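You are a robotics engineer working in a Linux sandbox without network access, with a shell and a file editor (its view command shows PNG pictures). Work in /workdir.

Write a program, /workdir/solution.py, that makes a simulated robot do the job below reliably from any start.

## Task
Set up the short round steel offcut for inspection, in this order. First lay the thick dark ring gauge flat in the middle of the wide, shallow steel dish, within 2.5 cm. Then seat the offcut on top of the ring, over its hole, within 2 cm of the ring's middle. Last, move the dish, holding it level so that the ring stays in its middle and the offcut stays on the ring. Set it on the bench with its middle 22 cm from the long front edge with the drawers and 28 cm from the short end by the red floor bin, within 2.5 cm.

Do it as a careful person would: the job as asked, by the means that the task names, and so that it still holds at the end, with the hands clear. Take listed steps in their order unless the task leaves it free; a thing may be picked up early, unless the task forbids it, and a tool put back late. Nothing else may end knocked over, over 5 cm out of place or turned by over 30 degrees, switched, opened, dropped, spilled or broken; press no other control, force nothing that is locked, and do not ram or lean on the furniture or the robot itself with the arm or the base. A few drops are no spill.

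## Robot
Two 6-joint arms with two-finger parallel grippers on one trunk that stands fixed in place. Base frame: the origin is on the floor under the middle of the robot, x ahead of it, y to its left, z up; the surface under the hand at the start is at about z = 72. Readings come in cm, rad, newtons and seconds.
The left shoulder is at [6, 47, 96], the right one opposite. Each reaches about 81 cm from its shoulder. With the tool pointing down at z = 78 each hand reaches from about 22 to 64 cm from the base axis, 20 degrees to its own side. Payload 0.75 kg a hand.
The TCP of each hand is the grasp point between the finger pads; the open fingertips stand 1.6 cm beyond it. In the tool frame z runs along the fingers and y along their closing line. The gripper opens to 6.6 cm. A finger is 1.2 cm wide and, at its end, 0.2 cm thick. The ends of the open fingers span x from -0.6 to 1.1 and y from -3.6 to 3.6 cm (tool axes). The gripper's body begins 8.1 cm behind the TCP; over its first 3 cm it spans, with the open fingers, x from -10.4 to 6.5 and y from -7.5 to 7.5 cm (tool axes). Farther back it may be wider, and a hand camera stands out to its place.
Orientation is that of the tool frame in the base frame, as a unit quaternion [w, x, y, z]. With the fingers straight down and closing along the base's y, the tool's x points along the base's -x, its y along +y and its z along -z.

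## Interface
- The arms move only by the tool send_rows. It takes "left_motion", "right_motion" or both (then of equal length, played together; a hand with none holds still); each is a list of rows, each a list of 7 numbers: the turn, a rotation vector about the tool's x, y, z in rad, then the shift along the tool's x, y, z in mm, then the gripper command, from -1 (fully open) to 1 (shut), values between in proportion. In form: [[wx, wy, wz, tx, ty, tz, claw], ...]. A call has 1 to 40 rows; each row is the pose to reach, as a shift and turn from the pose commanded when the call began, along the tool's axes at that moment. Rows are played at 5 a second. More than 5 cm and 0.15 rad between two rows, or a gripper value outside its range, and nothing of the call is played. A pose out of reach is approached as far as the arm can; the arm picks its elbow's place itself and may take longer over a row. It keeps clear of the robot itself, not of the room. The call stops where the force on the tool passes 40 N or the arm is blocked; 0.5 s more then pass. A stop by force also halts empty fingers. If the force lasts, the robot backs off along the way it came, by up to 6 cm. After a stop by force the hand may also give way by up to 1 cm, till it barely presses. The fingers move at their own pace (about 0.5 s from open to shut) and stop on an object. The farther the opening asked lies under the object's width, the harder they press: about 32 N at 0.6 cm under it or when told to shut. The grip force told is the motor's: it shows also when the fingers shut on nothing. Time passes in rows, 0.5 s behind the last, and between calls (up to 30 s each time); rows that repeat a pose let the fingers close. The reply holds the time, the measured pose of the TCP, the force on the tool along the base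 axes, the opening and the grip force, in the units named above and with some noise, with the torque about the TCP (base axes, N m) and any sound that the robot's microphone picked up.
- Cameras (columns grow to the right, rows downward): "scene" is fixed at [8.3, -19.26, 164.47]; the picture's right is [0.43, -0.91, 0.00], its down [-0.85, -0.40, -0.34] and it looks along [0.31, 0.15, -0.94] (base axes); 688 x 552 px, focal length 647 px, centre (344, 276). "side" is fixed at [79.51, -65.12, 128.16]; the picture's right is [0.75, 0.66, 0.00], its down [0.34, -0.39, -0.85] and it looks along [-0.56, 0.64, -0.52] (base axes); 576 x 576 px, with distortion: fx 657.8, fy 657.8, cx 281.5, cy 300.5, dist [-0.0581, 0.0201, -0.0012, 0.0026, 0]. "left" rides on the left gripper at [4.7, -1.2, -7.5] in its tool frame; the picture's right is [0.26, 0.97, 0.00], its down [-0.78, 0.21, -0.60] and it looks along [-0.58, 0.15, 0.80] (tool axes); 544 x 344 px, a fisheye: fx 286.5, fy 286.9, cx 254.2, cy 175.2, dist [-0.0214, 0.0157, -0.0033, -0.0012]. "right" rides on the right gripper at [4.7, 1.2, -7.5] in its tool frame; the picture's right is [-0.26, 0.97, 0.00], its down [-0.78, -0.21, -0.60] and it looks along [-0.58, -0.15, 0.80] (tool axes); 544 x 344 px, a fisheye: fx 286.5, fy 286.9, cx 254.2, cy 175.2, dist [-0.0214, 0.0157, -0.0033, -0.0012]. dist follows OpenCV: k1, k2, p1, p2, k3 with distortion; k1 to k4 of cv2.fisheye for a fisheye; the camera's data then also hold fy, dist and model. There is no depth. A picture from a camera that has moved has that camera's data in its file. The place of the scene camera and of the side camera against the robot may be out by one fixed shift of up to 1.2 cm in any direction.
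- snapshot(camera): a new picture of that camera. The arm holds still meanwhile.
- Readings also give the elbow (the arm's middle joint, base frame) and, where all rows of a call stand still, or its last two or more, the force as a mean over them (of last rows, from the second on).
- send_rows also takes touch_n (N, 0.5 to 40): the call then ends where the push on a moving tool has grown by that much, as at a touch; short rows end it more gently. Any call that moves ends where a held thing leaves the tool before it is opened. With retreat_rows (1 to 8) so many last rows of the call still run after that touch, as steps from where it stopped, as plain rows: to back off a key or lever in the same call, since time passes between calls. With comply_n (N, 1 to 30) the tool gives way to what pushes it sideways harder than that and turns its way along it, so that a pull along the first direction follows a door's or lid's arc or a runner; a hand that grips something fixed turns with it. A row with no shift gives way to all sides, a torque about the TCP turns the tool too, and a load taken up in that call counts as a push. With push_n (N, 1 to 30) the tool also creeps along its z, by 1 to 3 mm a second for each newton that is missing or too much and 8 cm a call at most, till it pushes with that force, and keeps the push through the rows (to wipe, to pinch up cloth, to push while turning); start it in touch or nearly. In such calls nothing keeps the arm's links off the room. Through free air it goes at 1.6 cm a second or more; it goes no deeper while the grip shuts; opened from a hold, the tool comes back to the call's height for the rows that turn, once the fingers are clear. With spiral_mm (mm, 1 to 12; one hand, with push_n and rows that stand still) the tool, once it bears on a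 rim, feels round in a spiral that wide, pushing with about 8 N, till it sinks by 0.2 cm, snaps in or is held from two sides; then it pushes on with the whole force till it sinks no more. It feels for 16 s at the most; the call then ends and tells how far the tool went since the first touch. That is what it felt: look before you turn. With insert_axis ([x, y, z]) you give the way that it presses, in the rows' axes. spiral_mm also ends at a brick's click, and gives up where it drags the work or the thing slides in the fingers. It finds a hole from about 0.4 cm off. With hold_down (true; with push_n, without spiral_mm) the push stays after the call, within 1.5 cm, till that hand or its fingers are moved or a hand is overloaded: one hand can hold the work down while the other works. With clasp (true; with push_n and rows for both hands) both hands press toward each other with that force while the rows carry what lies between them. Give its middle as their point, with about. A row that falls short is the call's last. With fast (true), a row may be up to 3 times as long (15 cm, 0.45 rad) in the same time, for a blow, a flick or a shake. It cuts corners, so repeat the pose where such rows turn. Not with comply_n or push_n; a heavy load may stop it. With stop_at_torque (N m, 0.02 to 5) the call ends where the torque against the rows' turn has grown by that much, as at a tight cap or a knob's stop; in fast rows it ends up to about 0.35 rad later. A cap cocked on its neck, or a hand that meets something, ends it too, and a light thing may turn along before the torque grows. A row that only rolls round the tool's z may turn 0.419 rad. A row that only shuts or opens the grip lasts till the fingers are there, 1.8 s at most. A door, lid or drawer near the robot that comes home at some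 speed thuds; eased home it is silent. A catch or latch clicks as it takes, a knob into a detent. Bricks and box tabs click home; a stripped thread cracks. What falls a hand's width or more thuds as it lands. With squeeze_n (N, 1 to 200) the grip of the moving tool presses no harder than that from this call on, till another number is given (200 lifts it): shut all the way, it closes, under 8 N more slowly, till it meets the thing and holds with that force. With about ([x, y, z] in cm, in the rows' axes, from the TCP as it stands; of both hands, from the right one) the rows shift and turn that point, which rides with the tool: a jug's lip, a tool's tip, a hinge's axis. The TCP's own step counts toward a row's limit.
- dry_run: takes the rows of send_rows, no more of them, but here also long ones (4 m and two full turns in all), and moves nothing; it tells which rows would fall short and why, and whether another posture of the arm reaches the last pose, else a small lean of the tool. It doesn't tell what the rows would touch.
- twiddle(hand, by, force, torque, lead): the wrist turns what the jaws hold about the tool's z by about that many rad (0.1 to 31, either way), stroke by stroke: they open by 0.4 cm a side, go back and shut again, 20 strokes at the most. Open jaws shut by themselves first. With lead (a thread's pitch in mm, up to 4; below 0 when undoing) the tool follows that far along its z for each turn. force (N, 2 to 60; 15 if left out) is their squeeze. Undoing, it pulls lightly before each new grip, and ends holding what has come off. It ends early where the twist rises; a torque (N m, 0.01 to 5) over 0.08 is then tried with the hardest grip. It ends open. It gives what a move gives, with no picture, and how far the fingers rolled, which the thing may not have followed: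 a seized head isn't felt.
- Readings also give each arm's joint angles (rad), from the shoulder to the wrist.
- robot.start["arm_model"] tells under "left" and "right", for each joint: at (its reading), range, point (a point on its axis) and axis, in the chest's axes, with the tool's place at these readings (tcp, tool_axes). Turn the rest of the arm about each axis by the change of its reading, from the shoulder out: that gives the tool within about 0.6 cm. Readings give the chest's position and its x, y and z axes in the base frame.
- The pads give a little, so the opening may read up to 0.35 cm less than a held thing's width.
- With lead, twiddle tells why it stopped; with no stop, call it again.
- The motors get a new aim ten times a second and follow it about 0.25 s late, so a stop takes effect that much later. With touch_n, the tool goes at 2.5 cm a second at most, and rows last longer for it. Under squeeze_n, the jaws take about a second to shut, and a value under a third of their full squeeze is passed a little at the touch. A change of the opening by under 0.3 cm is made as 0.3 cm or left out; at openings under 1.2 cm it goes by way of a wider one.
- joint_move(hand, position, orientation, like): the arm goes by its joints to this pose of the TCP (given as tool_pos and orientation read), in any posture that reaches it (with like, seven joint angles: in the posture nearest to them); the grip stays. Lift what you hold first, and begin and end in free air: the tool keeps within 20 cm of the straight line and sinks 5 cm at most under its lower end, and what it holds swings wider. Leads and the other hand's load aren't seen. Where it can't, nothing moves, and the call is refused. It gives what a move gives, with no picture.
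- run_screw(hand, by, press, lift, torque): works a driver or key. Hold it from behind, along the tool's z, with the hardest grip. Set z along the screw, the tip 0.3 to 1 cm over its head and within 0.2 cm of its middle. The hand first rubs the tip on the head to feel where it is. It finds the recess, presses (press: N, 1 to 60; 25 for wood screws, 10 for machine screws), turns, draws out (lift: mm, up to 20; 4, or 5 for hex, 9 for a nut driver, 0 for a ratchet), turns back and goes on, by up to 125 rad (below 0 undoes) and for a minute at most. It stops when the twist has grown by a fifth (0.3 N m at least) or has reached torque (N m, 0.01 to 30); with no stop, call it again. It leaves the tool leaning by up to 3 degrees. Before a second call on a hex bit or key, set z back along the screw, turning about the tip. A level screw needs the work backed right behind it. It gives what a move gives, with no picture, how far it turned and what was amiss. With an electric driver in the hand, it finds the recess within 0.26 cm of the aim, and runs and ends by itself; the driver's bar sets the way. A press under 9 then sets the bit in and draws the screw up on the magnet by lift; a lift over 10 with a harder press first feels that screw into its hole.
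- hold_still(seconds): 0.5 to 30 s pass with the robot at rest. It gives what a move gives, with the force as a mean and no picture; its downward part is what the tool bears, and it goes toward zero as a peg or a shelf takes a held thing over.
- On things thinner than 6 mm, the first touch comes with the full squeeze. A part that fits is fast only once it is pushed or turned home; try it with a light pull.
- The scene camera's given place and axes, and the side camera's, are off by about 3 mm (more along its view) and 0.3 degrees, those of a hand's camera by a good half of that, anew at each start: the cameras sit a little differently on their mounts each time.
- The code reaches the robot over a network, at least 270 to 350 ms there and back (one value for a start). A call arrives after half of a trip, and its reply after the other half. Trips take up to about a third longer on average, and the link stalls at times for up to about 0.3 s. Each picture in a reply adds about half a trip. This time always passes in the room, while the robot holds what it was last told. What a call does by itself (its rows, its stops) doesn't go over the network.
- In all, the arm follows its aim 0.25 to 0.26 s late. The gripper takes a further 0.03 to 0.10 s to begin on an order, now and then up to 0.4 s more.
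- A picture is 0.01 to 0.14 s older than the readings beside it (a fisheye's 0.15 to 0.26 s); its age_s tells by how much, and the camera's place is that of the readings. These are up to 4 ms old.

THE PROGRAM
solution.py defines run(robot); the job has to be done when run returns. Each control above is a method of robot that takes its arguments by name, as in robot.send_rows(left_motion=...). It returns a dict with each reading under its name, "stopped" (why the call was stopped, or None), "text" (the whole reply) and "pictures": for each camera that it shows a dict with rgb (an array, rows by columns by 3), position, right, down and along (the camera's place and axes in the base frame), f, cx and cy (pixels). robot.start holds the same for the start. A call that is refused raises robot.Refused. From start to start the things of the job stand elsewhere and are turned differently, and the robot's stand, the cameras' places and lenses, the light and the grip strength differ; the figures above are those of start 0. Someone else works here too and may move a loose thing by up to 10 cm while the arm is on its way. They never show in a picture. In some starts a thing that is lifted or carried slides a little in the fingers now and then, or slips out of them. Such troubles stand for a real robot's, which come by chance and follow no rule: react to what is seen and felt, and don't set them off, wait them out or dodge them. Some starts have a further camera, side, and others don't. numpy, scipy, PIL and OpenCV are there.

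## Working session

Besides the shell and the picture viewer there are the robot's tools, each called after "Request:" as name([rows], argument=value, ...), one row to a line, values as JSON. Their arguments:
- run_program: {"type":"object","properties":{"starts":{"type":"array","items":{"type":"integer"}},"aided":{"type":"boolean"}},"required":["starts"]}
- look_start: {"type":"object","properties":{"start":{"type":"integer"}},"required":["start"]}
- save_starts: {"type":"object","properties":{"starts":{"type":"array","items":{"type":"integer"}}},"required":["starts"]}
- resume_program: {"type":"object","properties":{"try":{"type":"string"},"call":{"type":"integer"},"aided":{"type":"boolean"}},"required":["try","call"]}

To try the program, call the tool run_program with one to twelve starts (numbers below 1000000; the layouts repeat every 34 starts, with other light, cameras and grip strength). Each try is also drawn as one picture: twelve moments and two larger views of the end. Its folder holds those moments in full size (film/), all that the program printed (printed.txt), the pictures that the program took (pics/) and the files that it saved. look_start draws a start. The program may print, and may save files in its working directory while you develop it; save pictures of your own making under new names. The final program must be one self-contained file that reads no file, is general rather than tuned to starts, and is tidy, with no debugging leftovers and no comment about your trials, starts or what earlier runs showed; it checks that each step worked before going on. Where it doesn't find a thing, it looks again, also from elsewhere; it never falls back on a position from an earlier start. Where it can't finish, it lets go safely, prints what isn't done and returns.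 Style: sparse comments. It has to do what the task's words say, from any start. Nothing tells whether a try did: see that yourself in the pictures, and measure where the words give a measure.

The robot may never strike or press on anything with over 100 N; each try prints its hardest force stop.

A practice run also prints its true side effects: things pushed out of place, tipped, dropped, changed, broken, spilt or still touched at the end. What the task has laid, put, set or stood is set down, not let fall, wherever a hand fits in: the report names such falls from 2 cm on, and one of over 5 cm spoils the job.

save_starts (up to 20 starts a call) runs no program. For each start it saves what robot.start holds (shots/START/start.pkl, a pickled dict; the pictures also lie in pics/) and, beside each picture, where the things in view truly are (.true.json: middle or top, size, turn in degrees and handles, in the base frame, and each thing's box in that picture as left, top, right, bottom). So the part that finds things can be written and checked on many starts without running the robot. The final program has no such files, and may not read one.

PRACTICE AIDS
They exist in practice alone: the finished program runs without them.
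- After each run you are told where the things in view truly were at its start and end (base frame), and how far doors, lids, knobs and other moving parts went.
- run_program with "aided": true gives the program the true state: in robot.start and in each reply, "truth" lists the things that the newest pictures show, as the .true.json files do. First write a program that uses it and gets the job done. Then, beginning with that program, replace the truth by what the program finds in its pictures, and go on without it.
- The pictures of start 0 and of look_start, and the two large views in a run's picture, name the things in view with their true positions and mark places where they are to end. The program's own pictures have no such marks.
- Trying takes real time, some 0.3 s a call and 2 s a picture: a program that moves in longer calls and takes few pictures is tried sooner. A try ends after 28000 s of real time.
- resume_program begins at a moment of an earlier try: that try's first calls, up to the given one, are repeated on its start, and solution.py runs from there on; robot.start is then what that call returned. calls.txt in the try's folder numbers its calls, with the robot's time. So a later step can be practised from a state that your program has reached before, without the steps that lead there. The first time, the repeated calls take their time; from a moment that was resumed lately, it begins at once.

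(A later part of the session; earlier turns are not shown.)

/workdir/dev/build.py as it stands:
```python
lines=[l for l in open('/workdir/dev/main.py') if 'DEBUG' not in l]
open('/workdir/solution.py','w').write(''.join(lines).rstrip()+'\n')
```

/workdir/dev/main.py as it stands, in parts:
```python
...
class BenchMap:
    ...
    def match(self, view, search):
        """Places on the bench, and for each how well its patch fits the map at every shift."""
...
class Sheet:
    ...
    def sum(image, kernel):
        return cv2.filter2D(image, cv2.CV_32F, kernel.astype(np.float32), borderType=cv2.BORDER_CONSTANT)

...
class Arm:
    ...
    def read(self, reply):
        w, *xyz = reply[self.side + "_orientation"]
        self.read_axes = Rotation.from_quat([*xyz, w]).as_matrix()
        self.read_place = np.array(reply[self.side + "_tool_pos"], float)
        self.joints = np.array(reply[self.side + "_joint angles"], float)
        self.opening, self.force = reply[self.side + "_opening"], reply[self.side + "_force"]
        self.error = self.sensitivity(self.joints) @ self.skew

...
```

```bash
cd /workdir/runs; for d in 021_*; do echo $d; grep "EXP\|setback\|Error" $d/dbg.txt | sort -s -k2,4 | cut -c5-200 | sed 's/ 0\./ ./g; s/\/0\./\/./g; s/,0\./,./g'; done
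```

```text
021_start1
 0 setback the right arm stopped in row 5 (right hand): the held thing left the tool; the commanded pose is now the measured one grip .1,.1/.28/0 lift .2,4.1/.37/10 go .4,1.2/.22/0 .22/0
 32 setback the right arm stopped in row 5 (right hand): the held thing left the tool; the commanded pose is now the measured one grip .6,.5/.28/2 lift .1,.2/.37/5 go .9,1.0/.43/6 .28/9 0
 J 22 fast ph -0.35 grip .0,.0/.40/0 lift .0,.1/.43/3 go .1,.1/.43/1 put .1,.1/.40/1 open .1,.1/3.41/0
 J 22 fast ph .36 grip .2,.2/.25/0 lift .1,.2/.34/7 go .1,.2/.34/1 put .0,.3/.25/6 open .1,.4/3.44/0
 J 22 fast ph .29 grip .1,.1/.25/0 lift .1,.2/.31/6 go .1,.2/.31/1 put .0,.2/.25/5 open .1,.2/3.44/0
 J 22 squeeze ph -0.20 grip .1,.2/.37/1 lift .1,.0/.40/1 go .0,.1/.40/1 put .1,.1/.40/1 open .0,.1/3.41/0
 J 22 squeeze ph -0.36 grip .1,.1/.40/0 lift .1,.1/.40/3 go .1,.0/.43/1 put .1,.1/.40/2 open .1,.2/3.41/0
 J 22 squeeze ph -0.01 grip .0,.2/.25/0 lift .0,.1/.25/2 go .0,.1/.25/1 put .1,.1/.25/2 open .1,.2/3.44/0
 J 22 steps ph .04 grip .1,.1/.25/0 lift .0,.1/.28/4 go .1,.1/.28/0 put .1,.1/.25/4 open .1,.3/3.35/0
 J 22 steps ph .02 grip .0,.1/.28/1 lift .0,.1/.34/2 go .1,.1/.28/1 put .1,.1/.25/1 open .1,.1/3.35/0
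 J 22 steps ph .45 grip .0,.0/.37/0 lift .2,.3/.40/8 go .1,.3/.40/1 put .1,.2/.37/7 open .2,.0/3.44/0
 S -20 steps ph -0.49 grip .0,.0/.43/0 lift .0,.2/.43/3 go .0,.1/.43/0 .43/1 .47/0 .47/1 .47/2 put .0,.1/.43/1 open .0,.1/3.35/0
 S -20 steps ph -0.49 grip .0,.1/.43/0 lift .1,.2/.47/3 go .1,.1/.47/0 .47/1 .47/1 .47/2 .47/4 put .0,.1/.40/0 open .0,.1/3.41/0
 S -20 steps ph .46 grip .1,.1/.43/0 lift .1,.1/.47/6 go .1,.1/.47/1 .47/2 .47/2 .47/2 .50/2 put .0,.3/.40/4 open .1,.2/3.35/0
 S 0 steps ph -0.15 grip .1,.1/.40/0 lift .2,.2/.40/6 go .1,.2/.40/1 .40/1 .40/1 .40/0 .40/1 put .1,.1/.34/4 open .1,.4/3.41/0
 S 0 steps ph .49 grip .1,.4/.31/0 lift .2,.6/.25/3 go .0,.1/.28/2 .28/1 .37/6 .37/6 .37/7 put .1,.1/.25/1 open .0,.0/3.44/0
 S 22 steps ph -0.05 grip .1,.0/.28/1 lift .1,.1/.31/1 go .1,.1/.28/1 .28/1 .28/1 .28/2 .28/2 put .1,.1/.25/2 open .1,.1/3.38/0
 S 22 steps ph -0.28 grip .1,.2/.43/0 lift .1,.3/.47/5 go .1,.3/.47/1 .47/1 .43/2 .43/3 .43/3 put .1,.1/.40/6 open .1,.6/3.35/0
 S 22 steps ph -0.28 grip .1,.2/.47/0 lift .5,1.0/.40/8 go .1,.1/.40/1 .40/1 .40/1 .40/1 .40/1 put .1,.1/.37/5 open .1,.2/3.41/0
 S 32 steps ph -0.22 grip .1,.1/.40/1 lift .1,.2/.47/7 go .4,4.6/.47/5 .47/6 .43/5 .43/5 .43/5 put .1,5.8/.31/12 open .2,.4/3.41/0
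 S 32 steps ph -0.19 grip .3,1.2/.43/0 lift .1,3.0/.47/2 go .1,.4/.47/1 .47/1 .47/1 .47/1 .50/2 put .1,.1/.43/2 open .1,1.1/3.41/0
021_start16
 32 setback the right arm stopped in row 3 (right hand): the held thing left the tool; the commanded pose is now the measured one grip .1,.1/.43/0 lift .3,.8/.50/12 go .1,.1/.53/5 .55/5 
 J 22 fast ph .19 grip .0,.0/.29/0 lift .1,.2/.39/9 go .1,.2/.41/2 put .1,.3/.27/7 open .5,.3/3.37/0
 J 22 fast ph -0.48 grip .1,.1/.41/0 lift .1,.2/.49/8 go .0,.2/.49/1 put .1,.2/.41/7 open .1,.1/3.42/0
 J 22 fast ph .28 grip .2,.1/.25/0 lift .2,.2/.31/6 go .2,.1/.21/0 put .4,4.7/.42/17 open .1,2.5/3.42/0
 J 22 squeeze ph .48 grip .2,.2/.35/0 lift .1,.3/.41/9 go .1,.3/.42/1 put .1,1.0/.34/10 open .1,.6/3.44/0
 J 22 squeeze ph .27 grip .3,.1/.25/0 lift .1,.3/.36/9 go .1,.3/.38/1 put .1,.4/.25/9 open .2,.3/3.35/0
 J 22 squeeze ph -0.30 grip .1,.1/.41/0 lift .2,.2/.48/5 go 3.8,2.4/.60/16 put 1.8,.3/.64/26 open .6,6.2/3.44/0
 J 22 steps ph .45 grip .3,.2/.27/1 lift .2,.2/.41/9 go .1,.3/.41/1 put .0,.4/.27/9 open .3,.2/3.37/0
 J 22 steps ph .22 grip .1,.0/.32/0 lift .1,.3/.39/9 go .0,.2/.43/3 put .1,.4/.25/9 open .1,.1/3.35/0
 J 22 steps ph .38 grip .3,.1/.34/0 lift .2,.3/.39/9 go .1,.3/.39/0 put .1,.2/.32/12 open .3,.0/3.42/0
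 S -20 steps ph .23 grip .2,.2/.27/0 lift .0,2.8/.43/9 go .2,4.0/.42/6 .42/7 .42/7 .42/7 .41/7 put .0,.0/.25/10 open .2,3.7/3.37/0
 S -20 steps ph .28 grip .1,.2/.41/0 lift .1,3.9/.55/9 go .1,.1/.57/2 .57/2 .57/2 .57/3 .57/3 put .2,.2/.41/5 open .1,3.1/3.37/0
 S -20 steps ph .19 grip .1,.1/.34/0 lift .1,3.3/.46/6 go .0,.2/.46/1 .48/2 .55/5 .55/5 .46/8 put .1,.2/.25/6 open .6,.8/3.42/0
 S 0 steps ph -0.36 grip .1,.3/.45/0 lift .1,7.2/.46/7 go .0,.1/.46/2 .46/2 .46/1 .48/1 .46/3 put .2,.0/.39/5 open .1,1.8/3.37/0
 S 0 steps ph .17 grip .1,.1/.35/0 lift .2,2.4/.41/10 go .1,4.5/.41/0 .41/0 .41/1 .46/8 .41/9 put .2,.1/.25/11 open .1,1.6/3.43/0
 S 0 steps ph -0.18 grip .1,.1/.28/0 lift .0,.6/.32/6 go .0,.0/.32/1 .32/2 .32/1 .32/1 .32/1 put .1,.0/.27/4 open .1,.2/3.37/0
 S 22 steps ph -0.42 grip .1,.1/.45/0 lift .4,3.2/.55/8 go .1,.1/.55/1 .55/1 .55/0 .53/2 .53/3 put .1,.1/.45/10 open .1,1.6/3.37/0
 S 22 steps ph .15 grip .2,.1/.27/0 lift .1,1.5/.38/9 go .0,.1/.43/3 .43/3 .42/3 .42/3 .42/3 put .1,8.1/.25/8 open .3,.2/3.42/0
 S 22 steps ph .45 grip .0,.2/.39/0 lift .2,.3/.48/9 go .0,.0/.48/1 .48/1 .49/1 .49/1 .49/1 put .0,.2/.41/9 open .2,3.0/3.43/0
 S 32 steps ph .08 grip .1,.1/.34/0 lift .1,3.5/.39/9 go .0,.0/.39/0 .41/1 .41/1 .41/1 .41/1 put .0,4.6/.28/10 open .1,2.8/3.40/0
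 S 32 steps ph -0.46 grip .1,.1/.43/0 lift .4,.7/.66/10 go .1,.2/.67/2 .69/2 .70/3 .70/3 .70/3 put .4,5.9/.48/11 open .4,.2/3.36/0
back the offcut can't be found
back the ring is not where it was
021_start31
 J 22 fast ph .35 grip .1,.1/.29/0 lift .1,.2/.38/8 go .1,.2/.37/1 put .1,.3/.26/8 open .4,.2/3.36/0
 J 22 fast ph .50 grip .1,.1/.38/0 lift .1,.2/.42/7 go .0,.2/.42/1 put .1,.1/.38/3 open .1,.2/3.38/0
 J 22 fast ph -0.19 grip .1,.2/.38/1 lift .1,.0/.40/1 go .1,.1/.40/1 put .1,.1/.38/0 open .0,.0/3.39/0
 J 22 squeeze ph .41 grip .2,.2/.32/0 lift .0,.3/.38/8 go .1,.2/.38/1 put .0,.3/.32/6 open .3,.1/3.41/0
 J 22 squeeze ph .40 grip .0,.1/.38/0 lift .3,.3/.42/9 go .1,.4/.29/7 put 2.4,4.1/.50/30 open .6,1.1/3.42/8
 J 22 squeeze ph .38 grip .3,.4/.26/0 lift .1,.3/.35/8 go .1,.3/.35/1 put .1,.2/.26/7 open .4,.4/3.46/0
 J 22 steps ph -0.20 grip .0,.4/.40/1 lift .2,.2/.46/5 go .1,.2/.46/2 put .0,.3/.42/4 open .1,.1/3.36/0
 J 22 steps ph -0.09 grip .0,.1/.37/0 lift .1,.0/.35/3 go .1,.0/.35/1 put .1,.1/.32/1 open .1,.1/3.41/0
 J 22 steps ph .36 grip .5,.2/.26/0 lift .1,.2/.29/4 go .1,.1/.30/4 put .1,.2/.24/5 open .1,.1/3.41/0
 S -20 steps ph .49 grip .1,.1/.43/0 lift .2,.4/.43/5 go .0,.2/.43/2 .45/2 .45/2 .45/3 .45/3 put .2,.4/.35/5 open .1,.6/3.42/0
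 S -20 steps ph .37 grip .1,.0/.43/0 lift .1,.2/.40/5 go .0,.2/.40/2 .40/2 .40/2 .40/2 .38/2 put .1,.1/.34/4 open .1,.1/3.36/0
 S -20 steps ph .06 grip .0,.1/.32/0 lift .3,.3/.30/8 go .0,.1/.35/8 .35/8 .35/8 .37/12 .35/12 put .2,.4/.24/10 open .2,.4/3.39/0
 S 0 steps ph -0.30 grip .1,.0/.45/0 lift .3,.1/.42/5 go .1,.1/.42/2 .42/2 .42/2 .42/2 .42/2 put .1,.1/.38/3 open .1,.1/3.34/0
 S 0 steps ph .17 grip .3,.1/.26/0 lift .1,.3/.35/9 go .1,.3/.35/1 .35/1 .35/1 .35/1 .35/1 put .0,.2/.26/7 open .2,.2/3.39/0
 S 0 steps ph .02 grip .1,.0/.29/0 lift .2,.3/.37/11 go .1,.3/.37/6 .37/4 .37/4 .37/4 .37/4 put .1,.2/.29/9 open .2,.2/3.36/0
 S 22 steps ph .20 grip .1,.1/.26/0 lift .1,.3/.34/8 go .0,.3/.34/1 .34/1 .34/1 .34/1 .34/1 put .1,.2/.24/7 open .1,.1/3.39/0
 S 22 steps ph -0.10 grip .1,.1/.30/0 lift .1,.2/.27/4 go .1,.1/.27/5 .27/4 .27/4 .27/4 .27/4 put .1,.1/.26/5 open .1,.4/3.42/0
 S 22 steps ph -0.49 grip .0,.0/.42/0 lift .3,.2/.46/6 go .0,.2/.46/2 .46/2 .45/4 .45/4 .45/4 put .1,.1/.40/0 open .0,.1/3.42/0
 S 32 steps ph .19 grip .1,.1/.35/0 lift .3,.1/.29/4 go .1,.1/.29/1 .29/1 .29/1 .29/1 .29/1 put .1,.1/.24/4 open .3,.2/3.38/0
 S 32 steps ph .22 grip .1,.1/.27/0 lift .2,.0/.29/1 go .0,.0/.29/1 .29/3 .29/2 .29/3 .29/3 put .0,.1/.29/1 open .0,.1/3.42/0
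 S 32 steps ph .33 grip .2,.1/.37/0 lift .4,.4/.42/9 go .1,.4/.43/1 .43/0 .43/0 .43/0 .42/1 put .1,.3/.35/6 open .1,.1/3.38/0
021_start5
 0 setback the right arm stopped in row 3 (right hand): the held thing left the tool; the commanded pose is now the measured one grip .0,.1/.55/0 lift .5,.9/.53/9 go .4,.7/.26/0 .26/1 .
 22 setback the right arm stopped in row 4 (right hand): the held thing left the tool; the commanded pose is now the measured one grip .1,.2/.41/0 lift .4,2.9/.43/12 go .1,.1/.53/5 .53/4 
 32 setback the right arm stopped in row 3 (right hand): the held thing left the tool; the commanded pose is now the measured one grip .7,4.9/.31/0 lift 1.3,4.5/.60/15 go .3,.9/.58/8 .72/11
 J 22 fast ph .19 grip .0,.0/.26/0 lift .1,4.6/.46/11 go .1,.2/.46/0 put .1,6.4/.24/11 open .3,.1/3.36/0
 J 22 fast ph .01 grip .1,.1/.24/0 lift .1,.4/.29/3 go .0,.1/.29/1 put .1,.0/.26/1 open .1,.1/3.36/0
 J 22 fast ph .42 grip .0,.1/.41/0 lift .2,.5/.48/10 go .0,.1/.48/0 put .0,.6/.41/7 open .4,.3/3.41/0
 J 22 squeeze ph -0.45 grip .1,.1/.48/0 lift .4,1.0/.43/10 go .1,.1/.43/2 put .1,.1/.36/4 open .0,.5/3.36/0
 J 22 squeeze ph .30 grip .1,.3/.29/0 lift .1,.3/.36/8 go .0,.3/.36/1 put .1,.1/.26/7 open .2,.0/3.36/0
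 J 22 squeeze ph -0.25 grip .1,.2/.50/0 lift .4,.9/.48/10 go .0,.4/.48/2 put .0,.8/.36/10 open .3,.6/3.43/0
 J 22 steps ph .32 grip .0,.4/.26/0 lift .2,.3/.38/9 go .2,.6/.38/1 put .0,.1/.26/9 open .1,.1/3.43/0
 J 22 steps ph -0.46 grip .1,.1/.48/0 lift .3,.8/.46/10 go .1,.0/.46/2 put .1,.3/.38/9 open .2,.5/3.41/0
 J 22 steps ph .13 grip .1,.1/.31/0 lift .0,.4/.46/11 go .1,.1/.46/2 put .1,.7/.24/10 open .2,.7/3.38/0
 S -20 steps ph .01 grip .1,1.3/.26/0 lift .2,1.4/.41/10 go .1,1.7/.41/1 .41/1 .41/1 .41/1 .41/1 put .2,.4/.24/8 open .1,1.8/3.41/0
 S -20 steps ph -0.25 grip .1,.6/.31/1 lift .1,1.3/.41/11 go .0,.1/.41/1 .41/2 .43/1 .43/1 .46/5 put .1,.2/.24/10 open .1,.2/3.36/0
 S -20 steps ph .21 grip .1,.0/.31/0 lift .1,.2/.53/11 go .1,.1/.53/2 .55/2 .55/2 .58/3 .62/5 put .1,.3/.26/6 open .0,.1/3.36/0
 S 0 steps ph -0.34 grip .1,.1/.46/0 lift .3,.4/.50/7 go .1,.1/.50/0 .50/0 .50/1 .58/5 .72/12 put .3,.6/.38/5 open .0,.5/3.36/0
 S 0 steps ph .33 grip .1,.1/.36/0 lift .4,1.1/.43/11 go .1,.1/.43/2 .43/1 .43/2 .50/3 .72/9 put .2,.1/.29/5 open .1,.1/3.38/0
 S 22 steps ph .18 grip .1,.1/.43/0 lift .5,1.4/.46/8 go .1,.0/.46/1 .48/3 .48/3 .50/3 .50/3 put 1.5,.9/.29/11 open .2,1.8/3.36/0
 S 22 steps ph -0.12 grip .1,.4/.38/0 lift .4,.8/.55/9 go .2,.1/.55/1 .55/1 .58/1 .58/1 .67/4 put 1.5,1.7/.36/13 open .5,2.4/3.36/0
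 S 32 steps ph .39 grip .2,.2/.43/0 lift .3,.2/.46/11 go .2,.2/.46/1 .46/1 .46/1 .43/1 .43/2 put .3,.4/.24/11 open .3,1.4/3.41/0
 S 32 steps ph .35 grip .0,.0/.43/0 lift .1,.4/.43/9 go .0,.1/.43/1 .43/1 .43/2 .46/2 .46/2 put .1,.3/.29/6 open .2,.4/3.36/0
back the offcut can't be found
```

```bash
cd /workdir/runs; cat > ../dev/seat.py <<'E'
import glob,re,ast,collections
rows=collections.defaultdict(list)
for f in sorted(glob.glob('/workdir/runs/*/dbg.txt')):
    T={}
    for l in open(f):
        m=re.match(r"  \[\d+ \w+\] (\{.*\})",l)
        if not m: continue
        try: new=ast.literal_eval(m[1])
        except Exception: continue
        T.update(new)
        if len(T)==3 and 'offcut' in new:
            o,g,d=T['offcut'],T['gauge'],T['dish']
            r=((o[0][0]-g[0][0])**2+(o[0][1]-g[0][1])**2)**.5; dz=o[0][2]-g[0][2]
            if r<1.3 and dz<2.05 and d[1]<=1 and g[1]<=1: rows[round(r,1)].append((o[1],round(dz,1),f.split('/')[-2]))
for r in sorted(rows):
    c=collections.Counter(t for t,_,_ in rows[r]); print(r,len(rows[r]),sorted(c.items()))
    big={(n,t,z) for t,z,n in rows[r] if t>12}
    if big: print('    ',sorted(big)[:14])
E
python3 ../dev/seat.py
```

```text
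0.0 5 [(1, 1), (8, 1), (10, 1), (22, 1), (55, 1)]
     [('013_start0', 55, 1.9), ('020_start31', 22, 1.9)]
0.1 52 [(5, 1), (8, 8), (9, 12), (10, 10), (11, 7), (12, 5), (13, 1), (14, 1), (15, 2), (17, 1), (18, 2), (22, 1), (23, 1)]
     [('020_start1', 13, 1.9), ('020_start31', 14, 1.9), ('020_start31', 15, 1.9), ('020_start31', 22, 1.9), ('021_start1', 18, 1.9), ('021_start16', 17, 1.9), ('021_start16', 23, 1.9), ('021_start31', 18, 1.9)]
0.2 23 [(1, 1), (8, 1), (10, 6), (11, 6), (12, 4), (13, 3), (15, 1), (22, 1)]
     [('020_start31', 13, 1.9), ('020_start31', 15, 1.9), ('020_start31', 22, 1.9), ('021_start1', 13, 1.9), ('021_start31', 13, 1.9)]
0.3 5 [(0, 1), (1, 1), (6, 1), (9, 1), (10, 1)]
0.4 20 [(0, 12), (1, 7), (2, 1)]
0.5 37 [(0, 22), (1, 15)]
0.6 44 [(0, 21), (1, 23)]
0.7 73 [(0, 35), (1, 38)]
0.8 80 [(0, 42), (1, 37), (2, 1)]
0.9 110 [(0, 54), (1, 56)]
1.0 46 [(0, 24), (1, 22)]
1.1 16 [(0, 7), (1, 9)]
1.2 11 [(0, 6), (1, 5)]
1.3 2 [(0, 1), (1, 1)]
```

```bash
cd /workdir/runs; cat > ../dev/held.py <<'E'
import glob,re,ast,sys
for f in sorted(sum((glob.glob(f'/workdir/runs/{p}_*/dbg.txt') for p in sys.argv[1:]),[]),key=lambda f:int(f.split('start')[1].split('/')[0])):
    T={};out=[];L=open(f).read().split('\n')
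    for i,l in enumerate(L):
        m=re.match(r"  \[\d+ \w+\] (\{.*\})",l)
        if m: T.update(ast.literal_eval(m[1]))
        if 'gripped' in l and 'dish' not in l: out.append('|'+l.split()[1][0])
        if l.startswith(('Setb','Look')): out.append('<'+l.split(':')[1].strip()[4:9]+'>')
        if l.startswith('  slid'):
            m=re.match(r'\s*find (\w+) \[(.*?)\]',L[i-1]); k='gauge' if m[1]=='ring' else 'offcut'
            z=float(m[2].split()[2]); out.append('%.1f/%d'%(T[k][0][2]-(1.2 if k=='gauge' else .7)-z,T[k][1]))
    print(f.split('/')[-2][4:],*out[:22])
E
python3 ../dev/held.py 016 017 018 | sed 's/-0\.0/0/g; s/0\.0/0/g; s/0\././g'
```

```text
start1 |r .1/1 0/1 0/0 |o .1/0 0/1 0/0 <dish > <offcu> <offcu> <offcu> <offcu> <offcu> <offcu> <offcu> <offcu> <offcu> <offcu> <offcu> <offcu> <offcu>
start2 |r -.1/0 -.1/1 -.1/0 |o .1/0 .1/0 0/0 <dish >
start4 <ring > |r 0/1 .4/1 .4/1 |o .1/1 .1/0 .1/1
start5 |r 0/0 -.1/1 -.1/1 -.1/1 |o .1/0 0/1 0/1
start6 |r 0/1 0/1 0/1 |o 0/1 0/1 .1/0
start8 <ring > |r 0/1 -.1/1 0/1 |o 0/2 -.1/2
start9 |r 0/1 -.1/1 0/1 -.1/1 |o 0/0 0/0 0/0
start10 <ring > |r 0/1 <right> |r .1/1 .1/1 .1/2 -.2/6 |o 0/0 0/1 .1/0 <dish >
start11 |r .1/1 0/2 .1/1 |o .1/0 .1/1 .1/0
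start12 |r .1/1 -.1/1 0/1 |o 0/0 0/0 0/1
start15 |r .1/1 0/0 0/0 |o .1/0 .1/1 .1/0
start16 |r 0/0 -.1/3 -.1/4 -.1/3 -.1/3 -.2/2 -.2/4 -.2/3 <ring > |r .1/1 .1/1 -.4/2 -.4/2 -.4/2 -.5/2 -.5/2 -.5/2 <ring > |r .1/0
start16 |r 0/0 .1/2 0/3 |o 0/1 .1/0 .1/1 <dish >
start17 <ring > |r 0/1 .1/1 0/1 .1/1 |o 0/2 .1/2
start18 |r <right> |r 0/1 0/1 -.1/0 |o .2/0 .2/1 .1/0 <dish >
start19 |r <right> |r -.1/0 .1/0 .1/1 .1/0 |o 0/1 .1/1 .1/0
start20 |r .1/1 0/2 .1/0 0/1 |o .1/1 .1/0
start21 <ring > |r .2/1 .3/2 .4/1 .4/1 |o .1/1 .2/1 .2/0
start22 |r 0/2 0/1 .1/1 |o 0/0 0/1 0/1
start23 <ring > |r .2/1 0/1 0/1 |o .2/1 0/0 .1/1
start24 |r 0/1 0/0 -.1/0 |o .1/0 .1/1 .1/0
start25 |r 0/1 0/2 0/1 |o .1/0 .1/0 .1/0
start26 |r 0/1 0/0 .1/0 |o 0/0 -.1/2 -.1/2
start27 <ring > |r -.1/1 0/0 0/0 |r .1/1 .1/2 .1/1 .1/1 .1/1 |o 0/0 0/0
start28 <ring > |r .1/0 .1/0 0/0 |o 0/0 0/0 0/1
start29 |r .2/1 .1/1 .1/1 |o .1/1 -.1/1 -.1/1
start30 |r 0/0 .1/0 .1/0 |o 0/0 -.2/0 -.2/1 <dish >
start31 |r 0/1 0/1 0/1 0/2 |o .1/0 .2/0 .1/0 <dish > <offcu> <offcu> <offcu> <offcu>
start32 |r .1/0 -.3/1 -.2/1 |o .1/0 0/1
start33 |r 0/1 -.1/1 -.1/1 |o
```

```bash
cd /workdir/dev; grep -n "\[1[0-2][0-9] " ../runs/018_start1/dbg.txt | cut -c1-60 | head -12; grep -n "\[1[0-4][0-9] " ../runs/018_start31/dbg.txt | cut -c1-60 | head -12;  grep -n "\[2[0-9][0-9] scene" ../runs/018_start31/dbg.txt | cut -c1-60 | head
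```

```text
214:  [101 right] {'gauge': ([32.9, -35.4, 75.0], 5), 'dish'
216:  [104 right] {'gauge': ([32.9, -35.4, 74.6], 0), 'dish'
222:  [107 scene] 
233:  [110 left] 
237:  [111 left] 
242:  [114 scene] 
253:  [117 left] 
257:  [118 left] 
262:  [121 scene] 
273:  [124 left] 
277:  [125 left] 
282:  [128 scene] 
216:  [102 right] {'gauge': ([42.1, -44.3, 74.9], 4), 'dish'
218:  [105 right] {'gauge': ([42.1, -44.2, 74.6], 0), 'dish'
224:  [108 scene] 
232:  [110 right] 
238:  [111 right] 
245:  [113 right] 
252:  [115 right] 
259:  [117 right] 
266:  [119 right] 
273:  [121 right] 
280:  [123 right] 
287:  [125 right] 
562:  [221 scene] 
```

```bash
cd /workdir/dev; wc -l main.py tail.py build.py; sed -n 1,420p main.py
```

```text
 1013 main.py
   44 tail.py
    2 build.py
 1059 total
"""Stacks the ring gauge and the offcut in the steel dish, then carries the dish to its place.

Lengths are in cm and angles in rad. The scene camera's picture of the bench top serves as a map;
each hand picture is matched to it, which tells where that hand truly is.
"""
import copy
from contextlib import suppress
from dataclasses import dataclass, replace
from itertools import takewhile
from typing import Callable

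import cv2
import numpy as np
from scipy.ndimage import median_filter
from scipy.optimize import least_squares
from scipy.spatial import cKDTree
from scipy.spatial.transform import Rotation

FROM_FRONT, FROM_END = 22.0, 28.0
BENCH_Z = 72.0
BENCH_LOW, BENCH_HIGH = np.array([14.0, -75.0]), np.array([68.0, 40.0])
DISH_R, DISH_H, FLOOR_R, FLOOR_H = 7.38, 4.1, 6.3, 1.45
WALL_R, WALL_SLOPE, MOST_DROOP = 6.68, np.radians(18), np.radians(12)
RING_R, RING_H, HOLE_R = 2.53, 2.4, 1.1
CUT_R, CUT_H = 0.98, 1.4

FULL_OPENING, WRIST_BACK, WRIST_REACH = 6.6, 20.0, 58.0
PLATFORM_X, PLATFORM_TOP = 18.0, 83.5
TRAVEL_Z = 87.0
DISH_LIFT, LOW_LIFT, HIGH_LIFT = 1.5, 3.0, 4.9
SEAT_OFFSET = 0.8  # dead centre, the offcut tips into the hole's chamfer
DEAD_BAND = np.radians([0.35, 1.7, 0.0, 0.85, 0.55, 0.55, 0.35])
SKEW_SPREAD = np.repeat([0.015, 0.045, 0.005, 0.2, 0.9], (4, 3, 3, 3, 3))
FINGER = np.array([(s * x, y, z) for s in (1, -1) for x, y, z in
                   ((0.6, 0, 1.6), (0.6, 0.3, 1.6), (1.3, 0, -2), (1.9, 0, -5), (2.0, 3, -3.5), (2.2, 4.3, -6.5))])
BODY = np.array([(x, s * y, z) for s in (1, -1) for z in (-7.5, -11) for x, y in ((6.5, 2.5), (2, 7.5), (-2, 7.5), (-10.4, 2.5))])
DOWN = np.diag([-1.0, 1.0, -1.0])
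UP, TCP = np.array([0.0, 0.0, 1.0]), np.zeros(3)
ROUNDS, SEARCHES = 20, 3


class Setback(Exception):
    """A step did not work; the bench has to be looked at anew."""


class Missing(Setback):
    """A thing was not found anywhere on the bench."""


def turn(vector):
    return Rotation.from_rotvec(vector).as_matrix()


def turn_of(matrix):
    return Rotation.from_matrix(matrix).as_rotvec()


def orientation(angles):
    """Tool axes for a heading, a forward lean and a leftward lean of the fingers."""
    heading, lean, side = angles
    return Rotation.from_euler("ZXY", (heading, side, -lean)).as_matrix() @ DOWN


def apart(a, b):
    return float(np.hypot(a[0] - b[0], a[1] - b[1]))


def circle(count):
    angles = np.linspace(0, 2 * np.pi, count, endpoint=False)
    return np.stack([np.cos(angles), np.sin(angles)], -1)


def blur(image, sigma):
    return cv2.GaussianBlur(image, (0, 0), sigma)


def sample(image, pixels):
    pixels = pixels.astype(np.float32)
    return cv2.remap(image, pixels[..., 0], pixels[..., 1], cv2.INTER_LINEAR, borderMode=cv2.BORDER_REPLICATE)


# Pictures

class View:
    """A picture with its camera."""

    def __init__(self, picture):
        self.lens = picture
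        self.place = np.array(picture["position"], float)
        self.axes = np.array([picture[k] for k in ("right", "down", "along")], float)
        self.fisheye = picture.get("model") == "fisheye"
        self.rgb = picture["rgb"].astype(np.float32)
        self.grey = np.log(blur(self.rgb.mean(2), 0.6) + 8)
        self.free = np.pad(np.ones(np.array(self.grey.shape) - 4, np.float32), 2)
        slope = np.hypot(*np.gradient(blur(self.grey, 1.0)))
        busy = (slope > 0.035) | (blur(self.rgb, 1.0).max(2) > 245)
        if self.fisheye:
            busy |= self.grey < np.log(50)
        self.plain = 1 - cv2.dilate(busy.astype(np.float32), np.ones((5, 5)))

    def moved(self, error, pivot):
        other = copy.copy(self)
        other.place = pivot + error[3:] + turn(error[:3]) @ (self.place - pivot)
        other.axes = self.axes @ turn(error[:3]).T
        return other

    def without(self, points):
        """The same view with the convex body around these points masked out."""
        other = copy.copy(self)
        mask = np.zeros_like(self.free)
        cv2.fillConvexPoly(mask, cv2.convexHull(self.project(points).astype(np.int32)), 1)
        other.free = self.free * (1 - cv2.dilate(mask, np.ones((9, 9))))
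        return other

    def bend(self, angle):
        k, t = self.lens["dist"], angle * angle
        return 1 + t * (k[0] + t * (k[1] + t * (k[2] + t * k[3])))

    def project(self, points):
        x, y, z = np.moveaxis((points - self.place) @ self.axes.T, -1, 0)
        if self.fisheye:
            r = np.hypot(x, y) + 1e-9
            angle = np.minimum(np.arctan2(r, z), 1.5)
            scale = angle * self.bend(angle) / r
        else:
            scale = 1 / np.maximum(z, 1e-3)
        c = self.lens
        return np.stack([c["cx"] + c["f"] * x * scale, c["cy"] + c.get("fy", c["f"]) * y * scale], -1)

    def flat(self, image, origin, shape, step, z):
        """The image laid out on the level plane z, rows along x, and where that plane is seen."""
        x, y = np.indices(shape) * step + np.reshape(origin, (2, 1, 1))
        points = np.stack([x, y, np.full_like(x, z)], -1)
        pixels = self.project(points)
        steep = self.place[2] - z > 0.4 * np.linalg.norm(points - self.place, axis=-1)
        return sample(image, pixels), steep & (sample(self.free, pixels) > 0.99)


class BenchMap:
    """The fine specks of the bench top, against which hand pictures are located."""

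    STEP, ORIGIN, SHAPE = 0.15, np.array([0.0, -100.0]), (600, 1120)
    PATCH, WINDOW = 15, 420

    def __init__(self):
        self.specks = np.zeros(self.SHAPE, np.float32)
        self.known = np.zeros(self.SHAPE, bool)

    def texture(self, view, origin, shape):
        layers, seen = view.flat(np.dstack([view.grey, view.plain]), origin, shape, self.STEP, BENCH_Z)
        mask = (seen & (layers[..., 1] > 0.99)).astype(np.float32)

        def smooth(image, width):
            return blur(image * mask, width / self.STEP) / (blur(mask, width / self.STEP) + 1e-4)

        fine = (smooth(layers[..., 0], 0.15) - smooth(layers[..., 0], 0.6)) * mask
        return np.clip(fine / np.sqrt(smooth(fine * fine, 2.0) + 1e-6), -3, 3), mask > 0

    def add(self, view):
        specks, seen = self.texture(view, self.ORIGIN, self.SHAPE)
        new = seen & ~self.known
        self.specks[new] = specks[new]
        self.known |= new

    def match(self, view, search):
        """Places on the bench, and for each how well its patch fits the map at every shift."""
        corner = np.rint((view.place[:2] + 12 * view.axes[2, :2] - self.ORIGIN) / self.STEP).astype(int) - self.WINDOW // 2
        specks, seen = self.texture(view, self.ORIGIN + corner * self.STEP, (self.WINDOW,) * 2)
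        n, m = self.PATCH, self.PATCH + search
        places, fits = [], []
        for i in range(n, self.WINDOW - n, n):
            for j in range(n, self.WINDOW - n, n):
                u, v = corner + (i, j)
                patch = np.s_[i - n:i + n + 1, j - n:j + n + 1]
                if not (m <= u < self.SHAPE[0] - m and m <= v < self.SHAPE[1] - m) or seen[patch].mean() < 0.6:
                    continue
                if self.known[u - n:u + n + 1, v - n:v + n + 1].mean() > 0.4:
                    around = self.specks[u - m:u + m + 1, v - m:v + m + 1]
                    fits.append(cv2.matchTemplate(around, specks[patch], cv2.TM_CCORR) / specks[patch].size)
                    places.append([*(self.ORIGIN + self.STEP * np.array([u, v])), BENCH_Z])
        return np.array(places), np.array(fits)

    def locate(self, view, pivot, guess, spread):
        """The turn about the pivot and the shift that lay the view onto the map, or None."""
        error = guess.copy()
        wide = spread[0] > 0.03
        for search, slack in ((40, 3.0), (10, 2.0), (5, 1.0), (4, 0.8))[0 if wide else 1:]:
            now = view.moved(error, pivot)
            places, fits = self.match(now, search)
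            if len(places) < 15:
                return None
            rays = places - now.place
            slide = np.zeros((len(places), 2, 6))
            for k, axis in enumerate(np.eye(3)):
                for column, motion in ((k, np.cross(axis, places - pivot - error[3:])), (k + 3, axis[None])):
                    slide[:, :, column] = (motion - rays * motion[:, 2:] / rays[:, 2:])[:, :2] / self.STEP
            shifts = np.array([peak_of(fit, np.unravel_index(fit.argmax(), fit.shape)) for fit in fits]) - search
            weight = np.clip(fits.max((1, 2)), 0.01, 1)
            start = self.consensus(slide, shifts, weight, fits, spread) if search > 10 else np.zeros(6)

            def misfit(step):
                miss = np.linalg.norm(slide @ step - shifts, axis=1) / slack
                return np.r_[np.sqrt(weight * np.arctan(miss ** 2) + 1e-9), 0.5 * (error + step - guess) / spread]

            step = least_squares(misfit, start, x_scale=spread).x
            error += step
        agree = np.linalg.norm(slide @ step - shifts, axis=1) < 1.2
        DEBUG and print('    reg', len(agree), agree.sum(), np.round(np.degrees(error[:3]), 1), np.round(error[3:], 2), 'wide' * int(wide))
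        return error if agree.sum() >= max(14, 0.25 * len(agree)) else None

    @staticmethod
    def consensus(slide, shifts, weight, fits, spread):
        votes = np.array([np.maximum(blur(fit, 1.0), 0) ** 2 for fit in fits])
        count, search = len(fits), fits.shape[1] // 2
        random = np.random.default_rng(0)
        best, most = np.zeros(6), 0
        for _ in range(800):
            three = random.choice(count, 3, replace=False, p=weight ** 4 / np.sum(weight ** 4))
            A = slide[three].reshape(6, 6) * spread
            step = np.linalg.solve(A.T @ A + 2 * np.eye(6), A.T @ shifts[three].ravel())
            cells = np.clip(np.rint(slide @ (step * spread)).astype(int) + search, 0, 2 * search)
            total = votes[np.arange(count), cells[:, 0], cells[:, 1]].sum()
            if total > most and np.abs(step).max() < 3.2:
                best, most = step * spread, total
        return best


def peak_of(score, cell):
    """The place of a peak, to a fraction of a cell."""
    low = np.maximum(np.array(cell) - 2, 0)
    weight = np.maximum(score[low[0]:cell[0] + 3, low[1]:cell[1] + 3] - score[cell] + 0.25 * abs(score[cell]), 1e-12)
    return low + (np.indices(weight.shape) * weight).sum((1, 2)) / weight.sum()


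class Sheet:
    """The edges that a view shows on a level plane."""

    def __init__(self, view, low, high, z, finest=0.04):
        pixel = np.linalg.norm(np.r_[(low + high) / 2, BENCH_Z + 3] - view.place) / view.lens["f"]
        self.origin, self.step = low, float(np.clip(pixel, max(finest, (high - low).max() / 700), 0.12))
        shape = tuple(np.ceil((high - low) / self.step).astype(int) + 1)
        layers, seen = view.flat(np.dstack([view.grey, view.rgb]), low, shape, self.step, z)
        self.grey, rgb = blur(layers[..., 0], 0.8), layers[..., 1:]
        self.tint = (rgb.max(2) - rgb.min(2)) / (rgb.max(2) + 20)
        self.seen = cv2.erode(seen.astype(np.float32), np.ones((5, 5)))
        gx, gy = np.gradient(self.grey)
        size = np.hypot(gx, gy) + 1e-9
        self.ux, self.uy = gx / size, gy / size
        self.edge = self.seen * size ** 2 / (size ** 2 + 0.015 ** 2)

    def band(self, inner, outer):
        n = int(outer / self.step) + 2
        x, y = np.mgrid[-n:n + 1, -n:n + 1] * self.step
        r = np.hypot(x, y)
        weight = np.clip(np.minimum(r - inner, outer - r) / self.step + 0.5, 0, 1)
        return weight / weight.sum(), np.arctan2(y, x)

    @staticmethod
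    def sum(image, kernel):
        return cv2.filter2D(image, cv2.CV_32F, kernel.astype(np.float32), borderType=cv2.BORDER_CONSTANT)

    def mean(self, image, inner, outer):
        kernel = self.band(inner, outer)[0]
        return self.sum(image * self.seen, kernel) / np.maximum(self.sum(self.seen, kernel), 1e-3)

    def circle(self, radius, width, sign=0, least=0.55):
        """How well a circle fits round each cell; sign 1 is bright inside, -1 dark inside, 0 either."""
        kernel, angle = self.band(radius - width / 2, radius + width / 2)
        if sign:
            a, b = -sign * self.ux, -sign * self.uy
        else:
            a, b, angle = self.ux ** 2 - self.uy ** 2, 2 * self.ux * self.uy, 2 * angle
        fit = self.sum(a * self.edge, kernel * np.cos(angle)) + self.sum(b * self.edge, kernel * np.sin(angle))
        return np.maximum(fit, 0) / np.maximum(self.sum(self.seen, kernel), least)

    def peaks(self, score, margin, count):
        m = int(margin / self.step)
        cells = np.argwhere(((score == cv2.dilate(score, np.ones((9, 9)))) & (score > 0.1))[m:-m, m:-m]) + m
        cells = sorted(map(tuple, cells), key=lambda cell: -score[cell])[:count]
        return [(self.origin + self.step * peak_of(score, cell), float(score[cell])) for cell in cells]


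def trace(view, middle, z, radius, sign):
    """Fits a circle to the edge near it; gives its middle and the share of it that fits."""
    out = circle(48)
    pixel = np.linalg.norm(np.r_[middle, z] - view.place) / view.lens["f"]
    radii = radius + np.linspace(-1, 1, 21) * max(0.2, 2 * pixel)

    def along(image, r):
        xy = middle + out[:, None] * r[:, None]
        return sample(image, view.project(np.dstack([xy, np.full(xy.shape[:2], z)])))

    step = along(view.grey, radii - pixel) - along(view.grey, radii + pixel)
    step = step * sign if sign else np.abs(step)
    best, seen = step.argmax(1), along(view.free, radii).min(1) > 0.99
    good = seen & (step.max(1) > 0.045) & (best > 0) & (best < 20)
    basis, offset, weight = np.c_[out, np.ones(48)], radii[best] - radius, 1.0 * good
    for scale in (3, 2, 1, 0.7, 0.7):
        fit = np.linalg.solve(basis.T * weight @ basis + np.diag([0.5, 0.5, 1]), basis.T * weight @ offset)
        weight = good / (1 + ((offset - basis @ fit) / (scale * max(pixel, 0.06))) ** 4)
    DEBUG > 1 and print('     trace', np.round(middle, 2), np.round(fit, 2), round(weight.sum() / max(seen.sum(), 26), 2))
    return middle + fit[:2], weight.sum() / max(seen.sum(), 26)


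def dish_candidates(view, low, high, foot):
    pad = DISH_R + 1.5
    top, floor = (Sheet(view, low - pad, high + pad, foot + z, 0.08) for z in (DISH_H, FLOOR_H))
    least = 0.3 if view.fisheye else 0.5
    fit = np.sqrt(top.circle(DISH_R, 0.45, least=least) * floor.circle(FLOOR_R, 0.35, least=least))
    alone = np.clip(1.15 - top.circle(DISH_R + 0.8, 0.5, least=least), 0, 1)
    shine = top.mean(top.grey, 3.5, 6) - top.mean(top.grey, 7.8, 9)
    return top.peaks(1.3 * fit * alone * np.clip(1.2 + 2 * shine, 0, 1), pad, 1)


def ring_candidates(view, low, high, foot):
    pad, z = RING_R + 0.5, foot + RING_H
    sheet = Sheet(view, low - pad, high + pad, z)
    fit = np.sqrt(sheet.circle(RING_R, 0.2) * sheet.circle(HOLE_R, 0.25, -1))
    plain = np.clip(1.3 - sheet.mean(sheet.edge, 1.6, 2.1), 0, 1)
    grey = np.clip(2.5 - 5 * sheet.mean(sheet.tint, 1.4, 2.3), 0, 1)
    found = [(*trace(view, xy, z, RING_R, 0), score) for xy, score in sheet.peaks(fit * plain * grey, pad, 3)]
    return [(xy, np.sqrt(share * score)) for xy, share, score in found]


def bedded_ring_candidates(view, low, high, foot):
    pad, z = RING_R + 1.5, foot + RING_H
    sheet = Sheet(view, low - pad, high + pad, z)
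    dark = np.clip(0.7 + 2 * (sheet.mean(sheet.grey, 3.2, 4) - sheet.mean(sheet.grey, 1.7, 2.4)), 0, 1)
    found = [(*trace(view, xy, z, RING_R, 0), score) for xy, score in sheet.peaks(sheet.circle(RING_R, 0.2) * dark, pad, 3)]
    return [(xy, np.sqrt(share * score)) for xy, share, score in found]


def offcut_candidates(view, low, high, foot):
    pad, z = 3.0, foot + CUT_H
    sheet = Sheet(view, low - pad, high + pad, z)
    plain = np.clip((1.7 if view.fisheye else 1.35) - sheet.mean(sheet.edge, 1.9, 3.0), 0, 1)
    grey = np.clip(2.5 - 5 * sheet.mean(sheet.tint, -1, 0.8), 0, 1)
    found = [(*trace(view, xy, z, CUT_R, 1), score) for xy, score in sheet.peaks(sheet.circle(CUT_R, 2 * sheet.step, 1) * plain * grey, pad, 8)]
    return [(xy, share * score) for xy, share, score in found]


def find_edge(view, low, high, axis, inward):
    """The innermost long, sharp, straight edge across this axis: a point on it and its inward normal."""
    step, low = 0.15, np.array(low)
    grey, seen = view.flat(view.grey, low, tuple(((high - low) / step).astype(int)), step, BENCH_Z)
    grey, seen = (np.moveaxis(image, axis, 0) for image in (blur(grey, 1.0), cv2.erode(seen.astype(np.float32), np.ones((7, 7)))))
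    rise = np.gradient(grey, axis=0)
    rise -= median_filter(rise, (17, 1))
    sharp = seen * rise ** 2 / (rise ** 2 + 0.015 ** 2)
    rows, columns = np.indices(sharp.shape)
    slopes = np.linspace(-0.14, 0.14, 57)
    fit = []
    for slope in slopes:
        pixels = np.dstack([columns, rows + slope * (columns - columns.mean())])
        fit.append(sample(sharp, pixels).sum(1) / np.maximum(sample(seen, pixels).sum(1), 14 / step))
    fit = np.array(fit, np.float32)
    cells = np.argwhere((fit == cv2.dilate(fit, np.ones((113, 13)))) & (fit > 0.5))
    DEBUG and print('    edges', [(float(round(low[axis] + step * c[1], 1)), float(round(slopes[c[0]], 3)), round(float(fit[tuple(c)]), 2)) for c in cells])
    if not len(cells):
        return None
    k, row = peak_of(fit, tuple(cells[np.argmax(inward * cells[:, 1])]))
    point, normal = (low + high) / 2, np.full(2, -np.interp(k, range(len(slopes)), slopes))
    point[axis], normal[axis] = low[axis] + step * row, 1
    return point, inward * normal / np.linalg.norm(normal)


# Things

@dataclass(frozen=True)
class Thing:
    name: str
    candidates: Callable
    radius: float
    height: float
    gap: float  # opening of the fingers on the way in
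    widths: tuple  # openings that mean it is held
    tips: float  # height of the fingertips over its foot
    seat: float = 0.0  # height at which it bears another thing
    room: float = 0.0  # how far from its middle that thing may lie

    def sightings(self, view, foot, reach):
        """Where the middle of its foot might be, around this one and at the same height, with scores."""
        found = [(np.r_[xy, foot[2]], score) for xy, score in self.candidates(view, foot[:2] - reach, foot[:2] + reach, foot[2])]
        DEBUG and print('    find', self.name, np.round(foot, 1), '->', *[f'{np.round(f[:2], 2)} {c:.2f}' for f, c in sorted(found, key=lambda f: -f[1])[:2]])
        return found

    def find(self, view, foot, reach, least):
        foot, score = max(self.sightings(view, foot, reach), key=lambda sighting: sighting[1], default=(None, 0))
        return foot if score >= least else None

    def track(self, view, foot):
        """Where it lies now, or None; a faint match counts only close to where it was."""
        found = self.find(view, foot, 3.0, 0.6)
        return self.find(view, foot, 1.0, 0.35) if found is None else found

    def held_by(self, arm):
        return arm.claw == 1 and self.widths[0] < arm.opening < self.widths[1]

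    def outline(self, foot):
        rim = (self.radius + 0.1) * np.c_[circle(36), np.zeros(36)]
        return foot + np.r_[rim, rim + self.height * UP]


DISH = Thing("dish", dish_candidates, 7.5, 4.2, 3.4, (0.08, 1.2), 1.8, FLOOR_H, FLOOR_R - 0.5)
RING = Thing("ring", ring_candidates, RING_R, RING_H, FULL_OPENING, (4.5, 5.6), 0.45, RING_H, RING_R)
BEDDED_RING = replace(RING, candidates=bedded_ring_candidates)
OFFCUT = Thing("offcut", offcut_candidates, 1.1, CUT_H, 4.6, (1.6, 2.5), 0.3)
STACK = (DISH, RING, OFFCUT)


# Arms

class Arm:
    """One arm. Its places are those of the bench map: the readings set right by 'error'.

    That error follows from the 'skew' (offsets of the joints, of the tool and of the map),
    which a Kalman filter learns from the hand's pictures.
    """

    def __init__(self, robot, side, bench):
```

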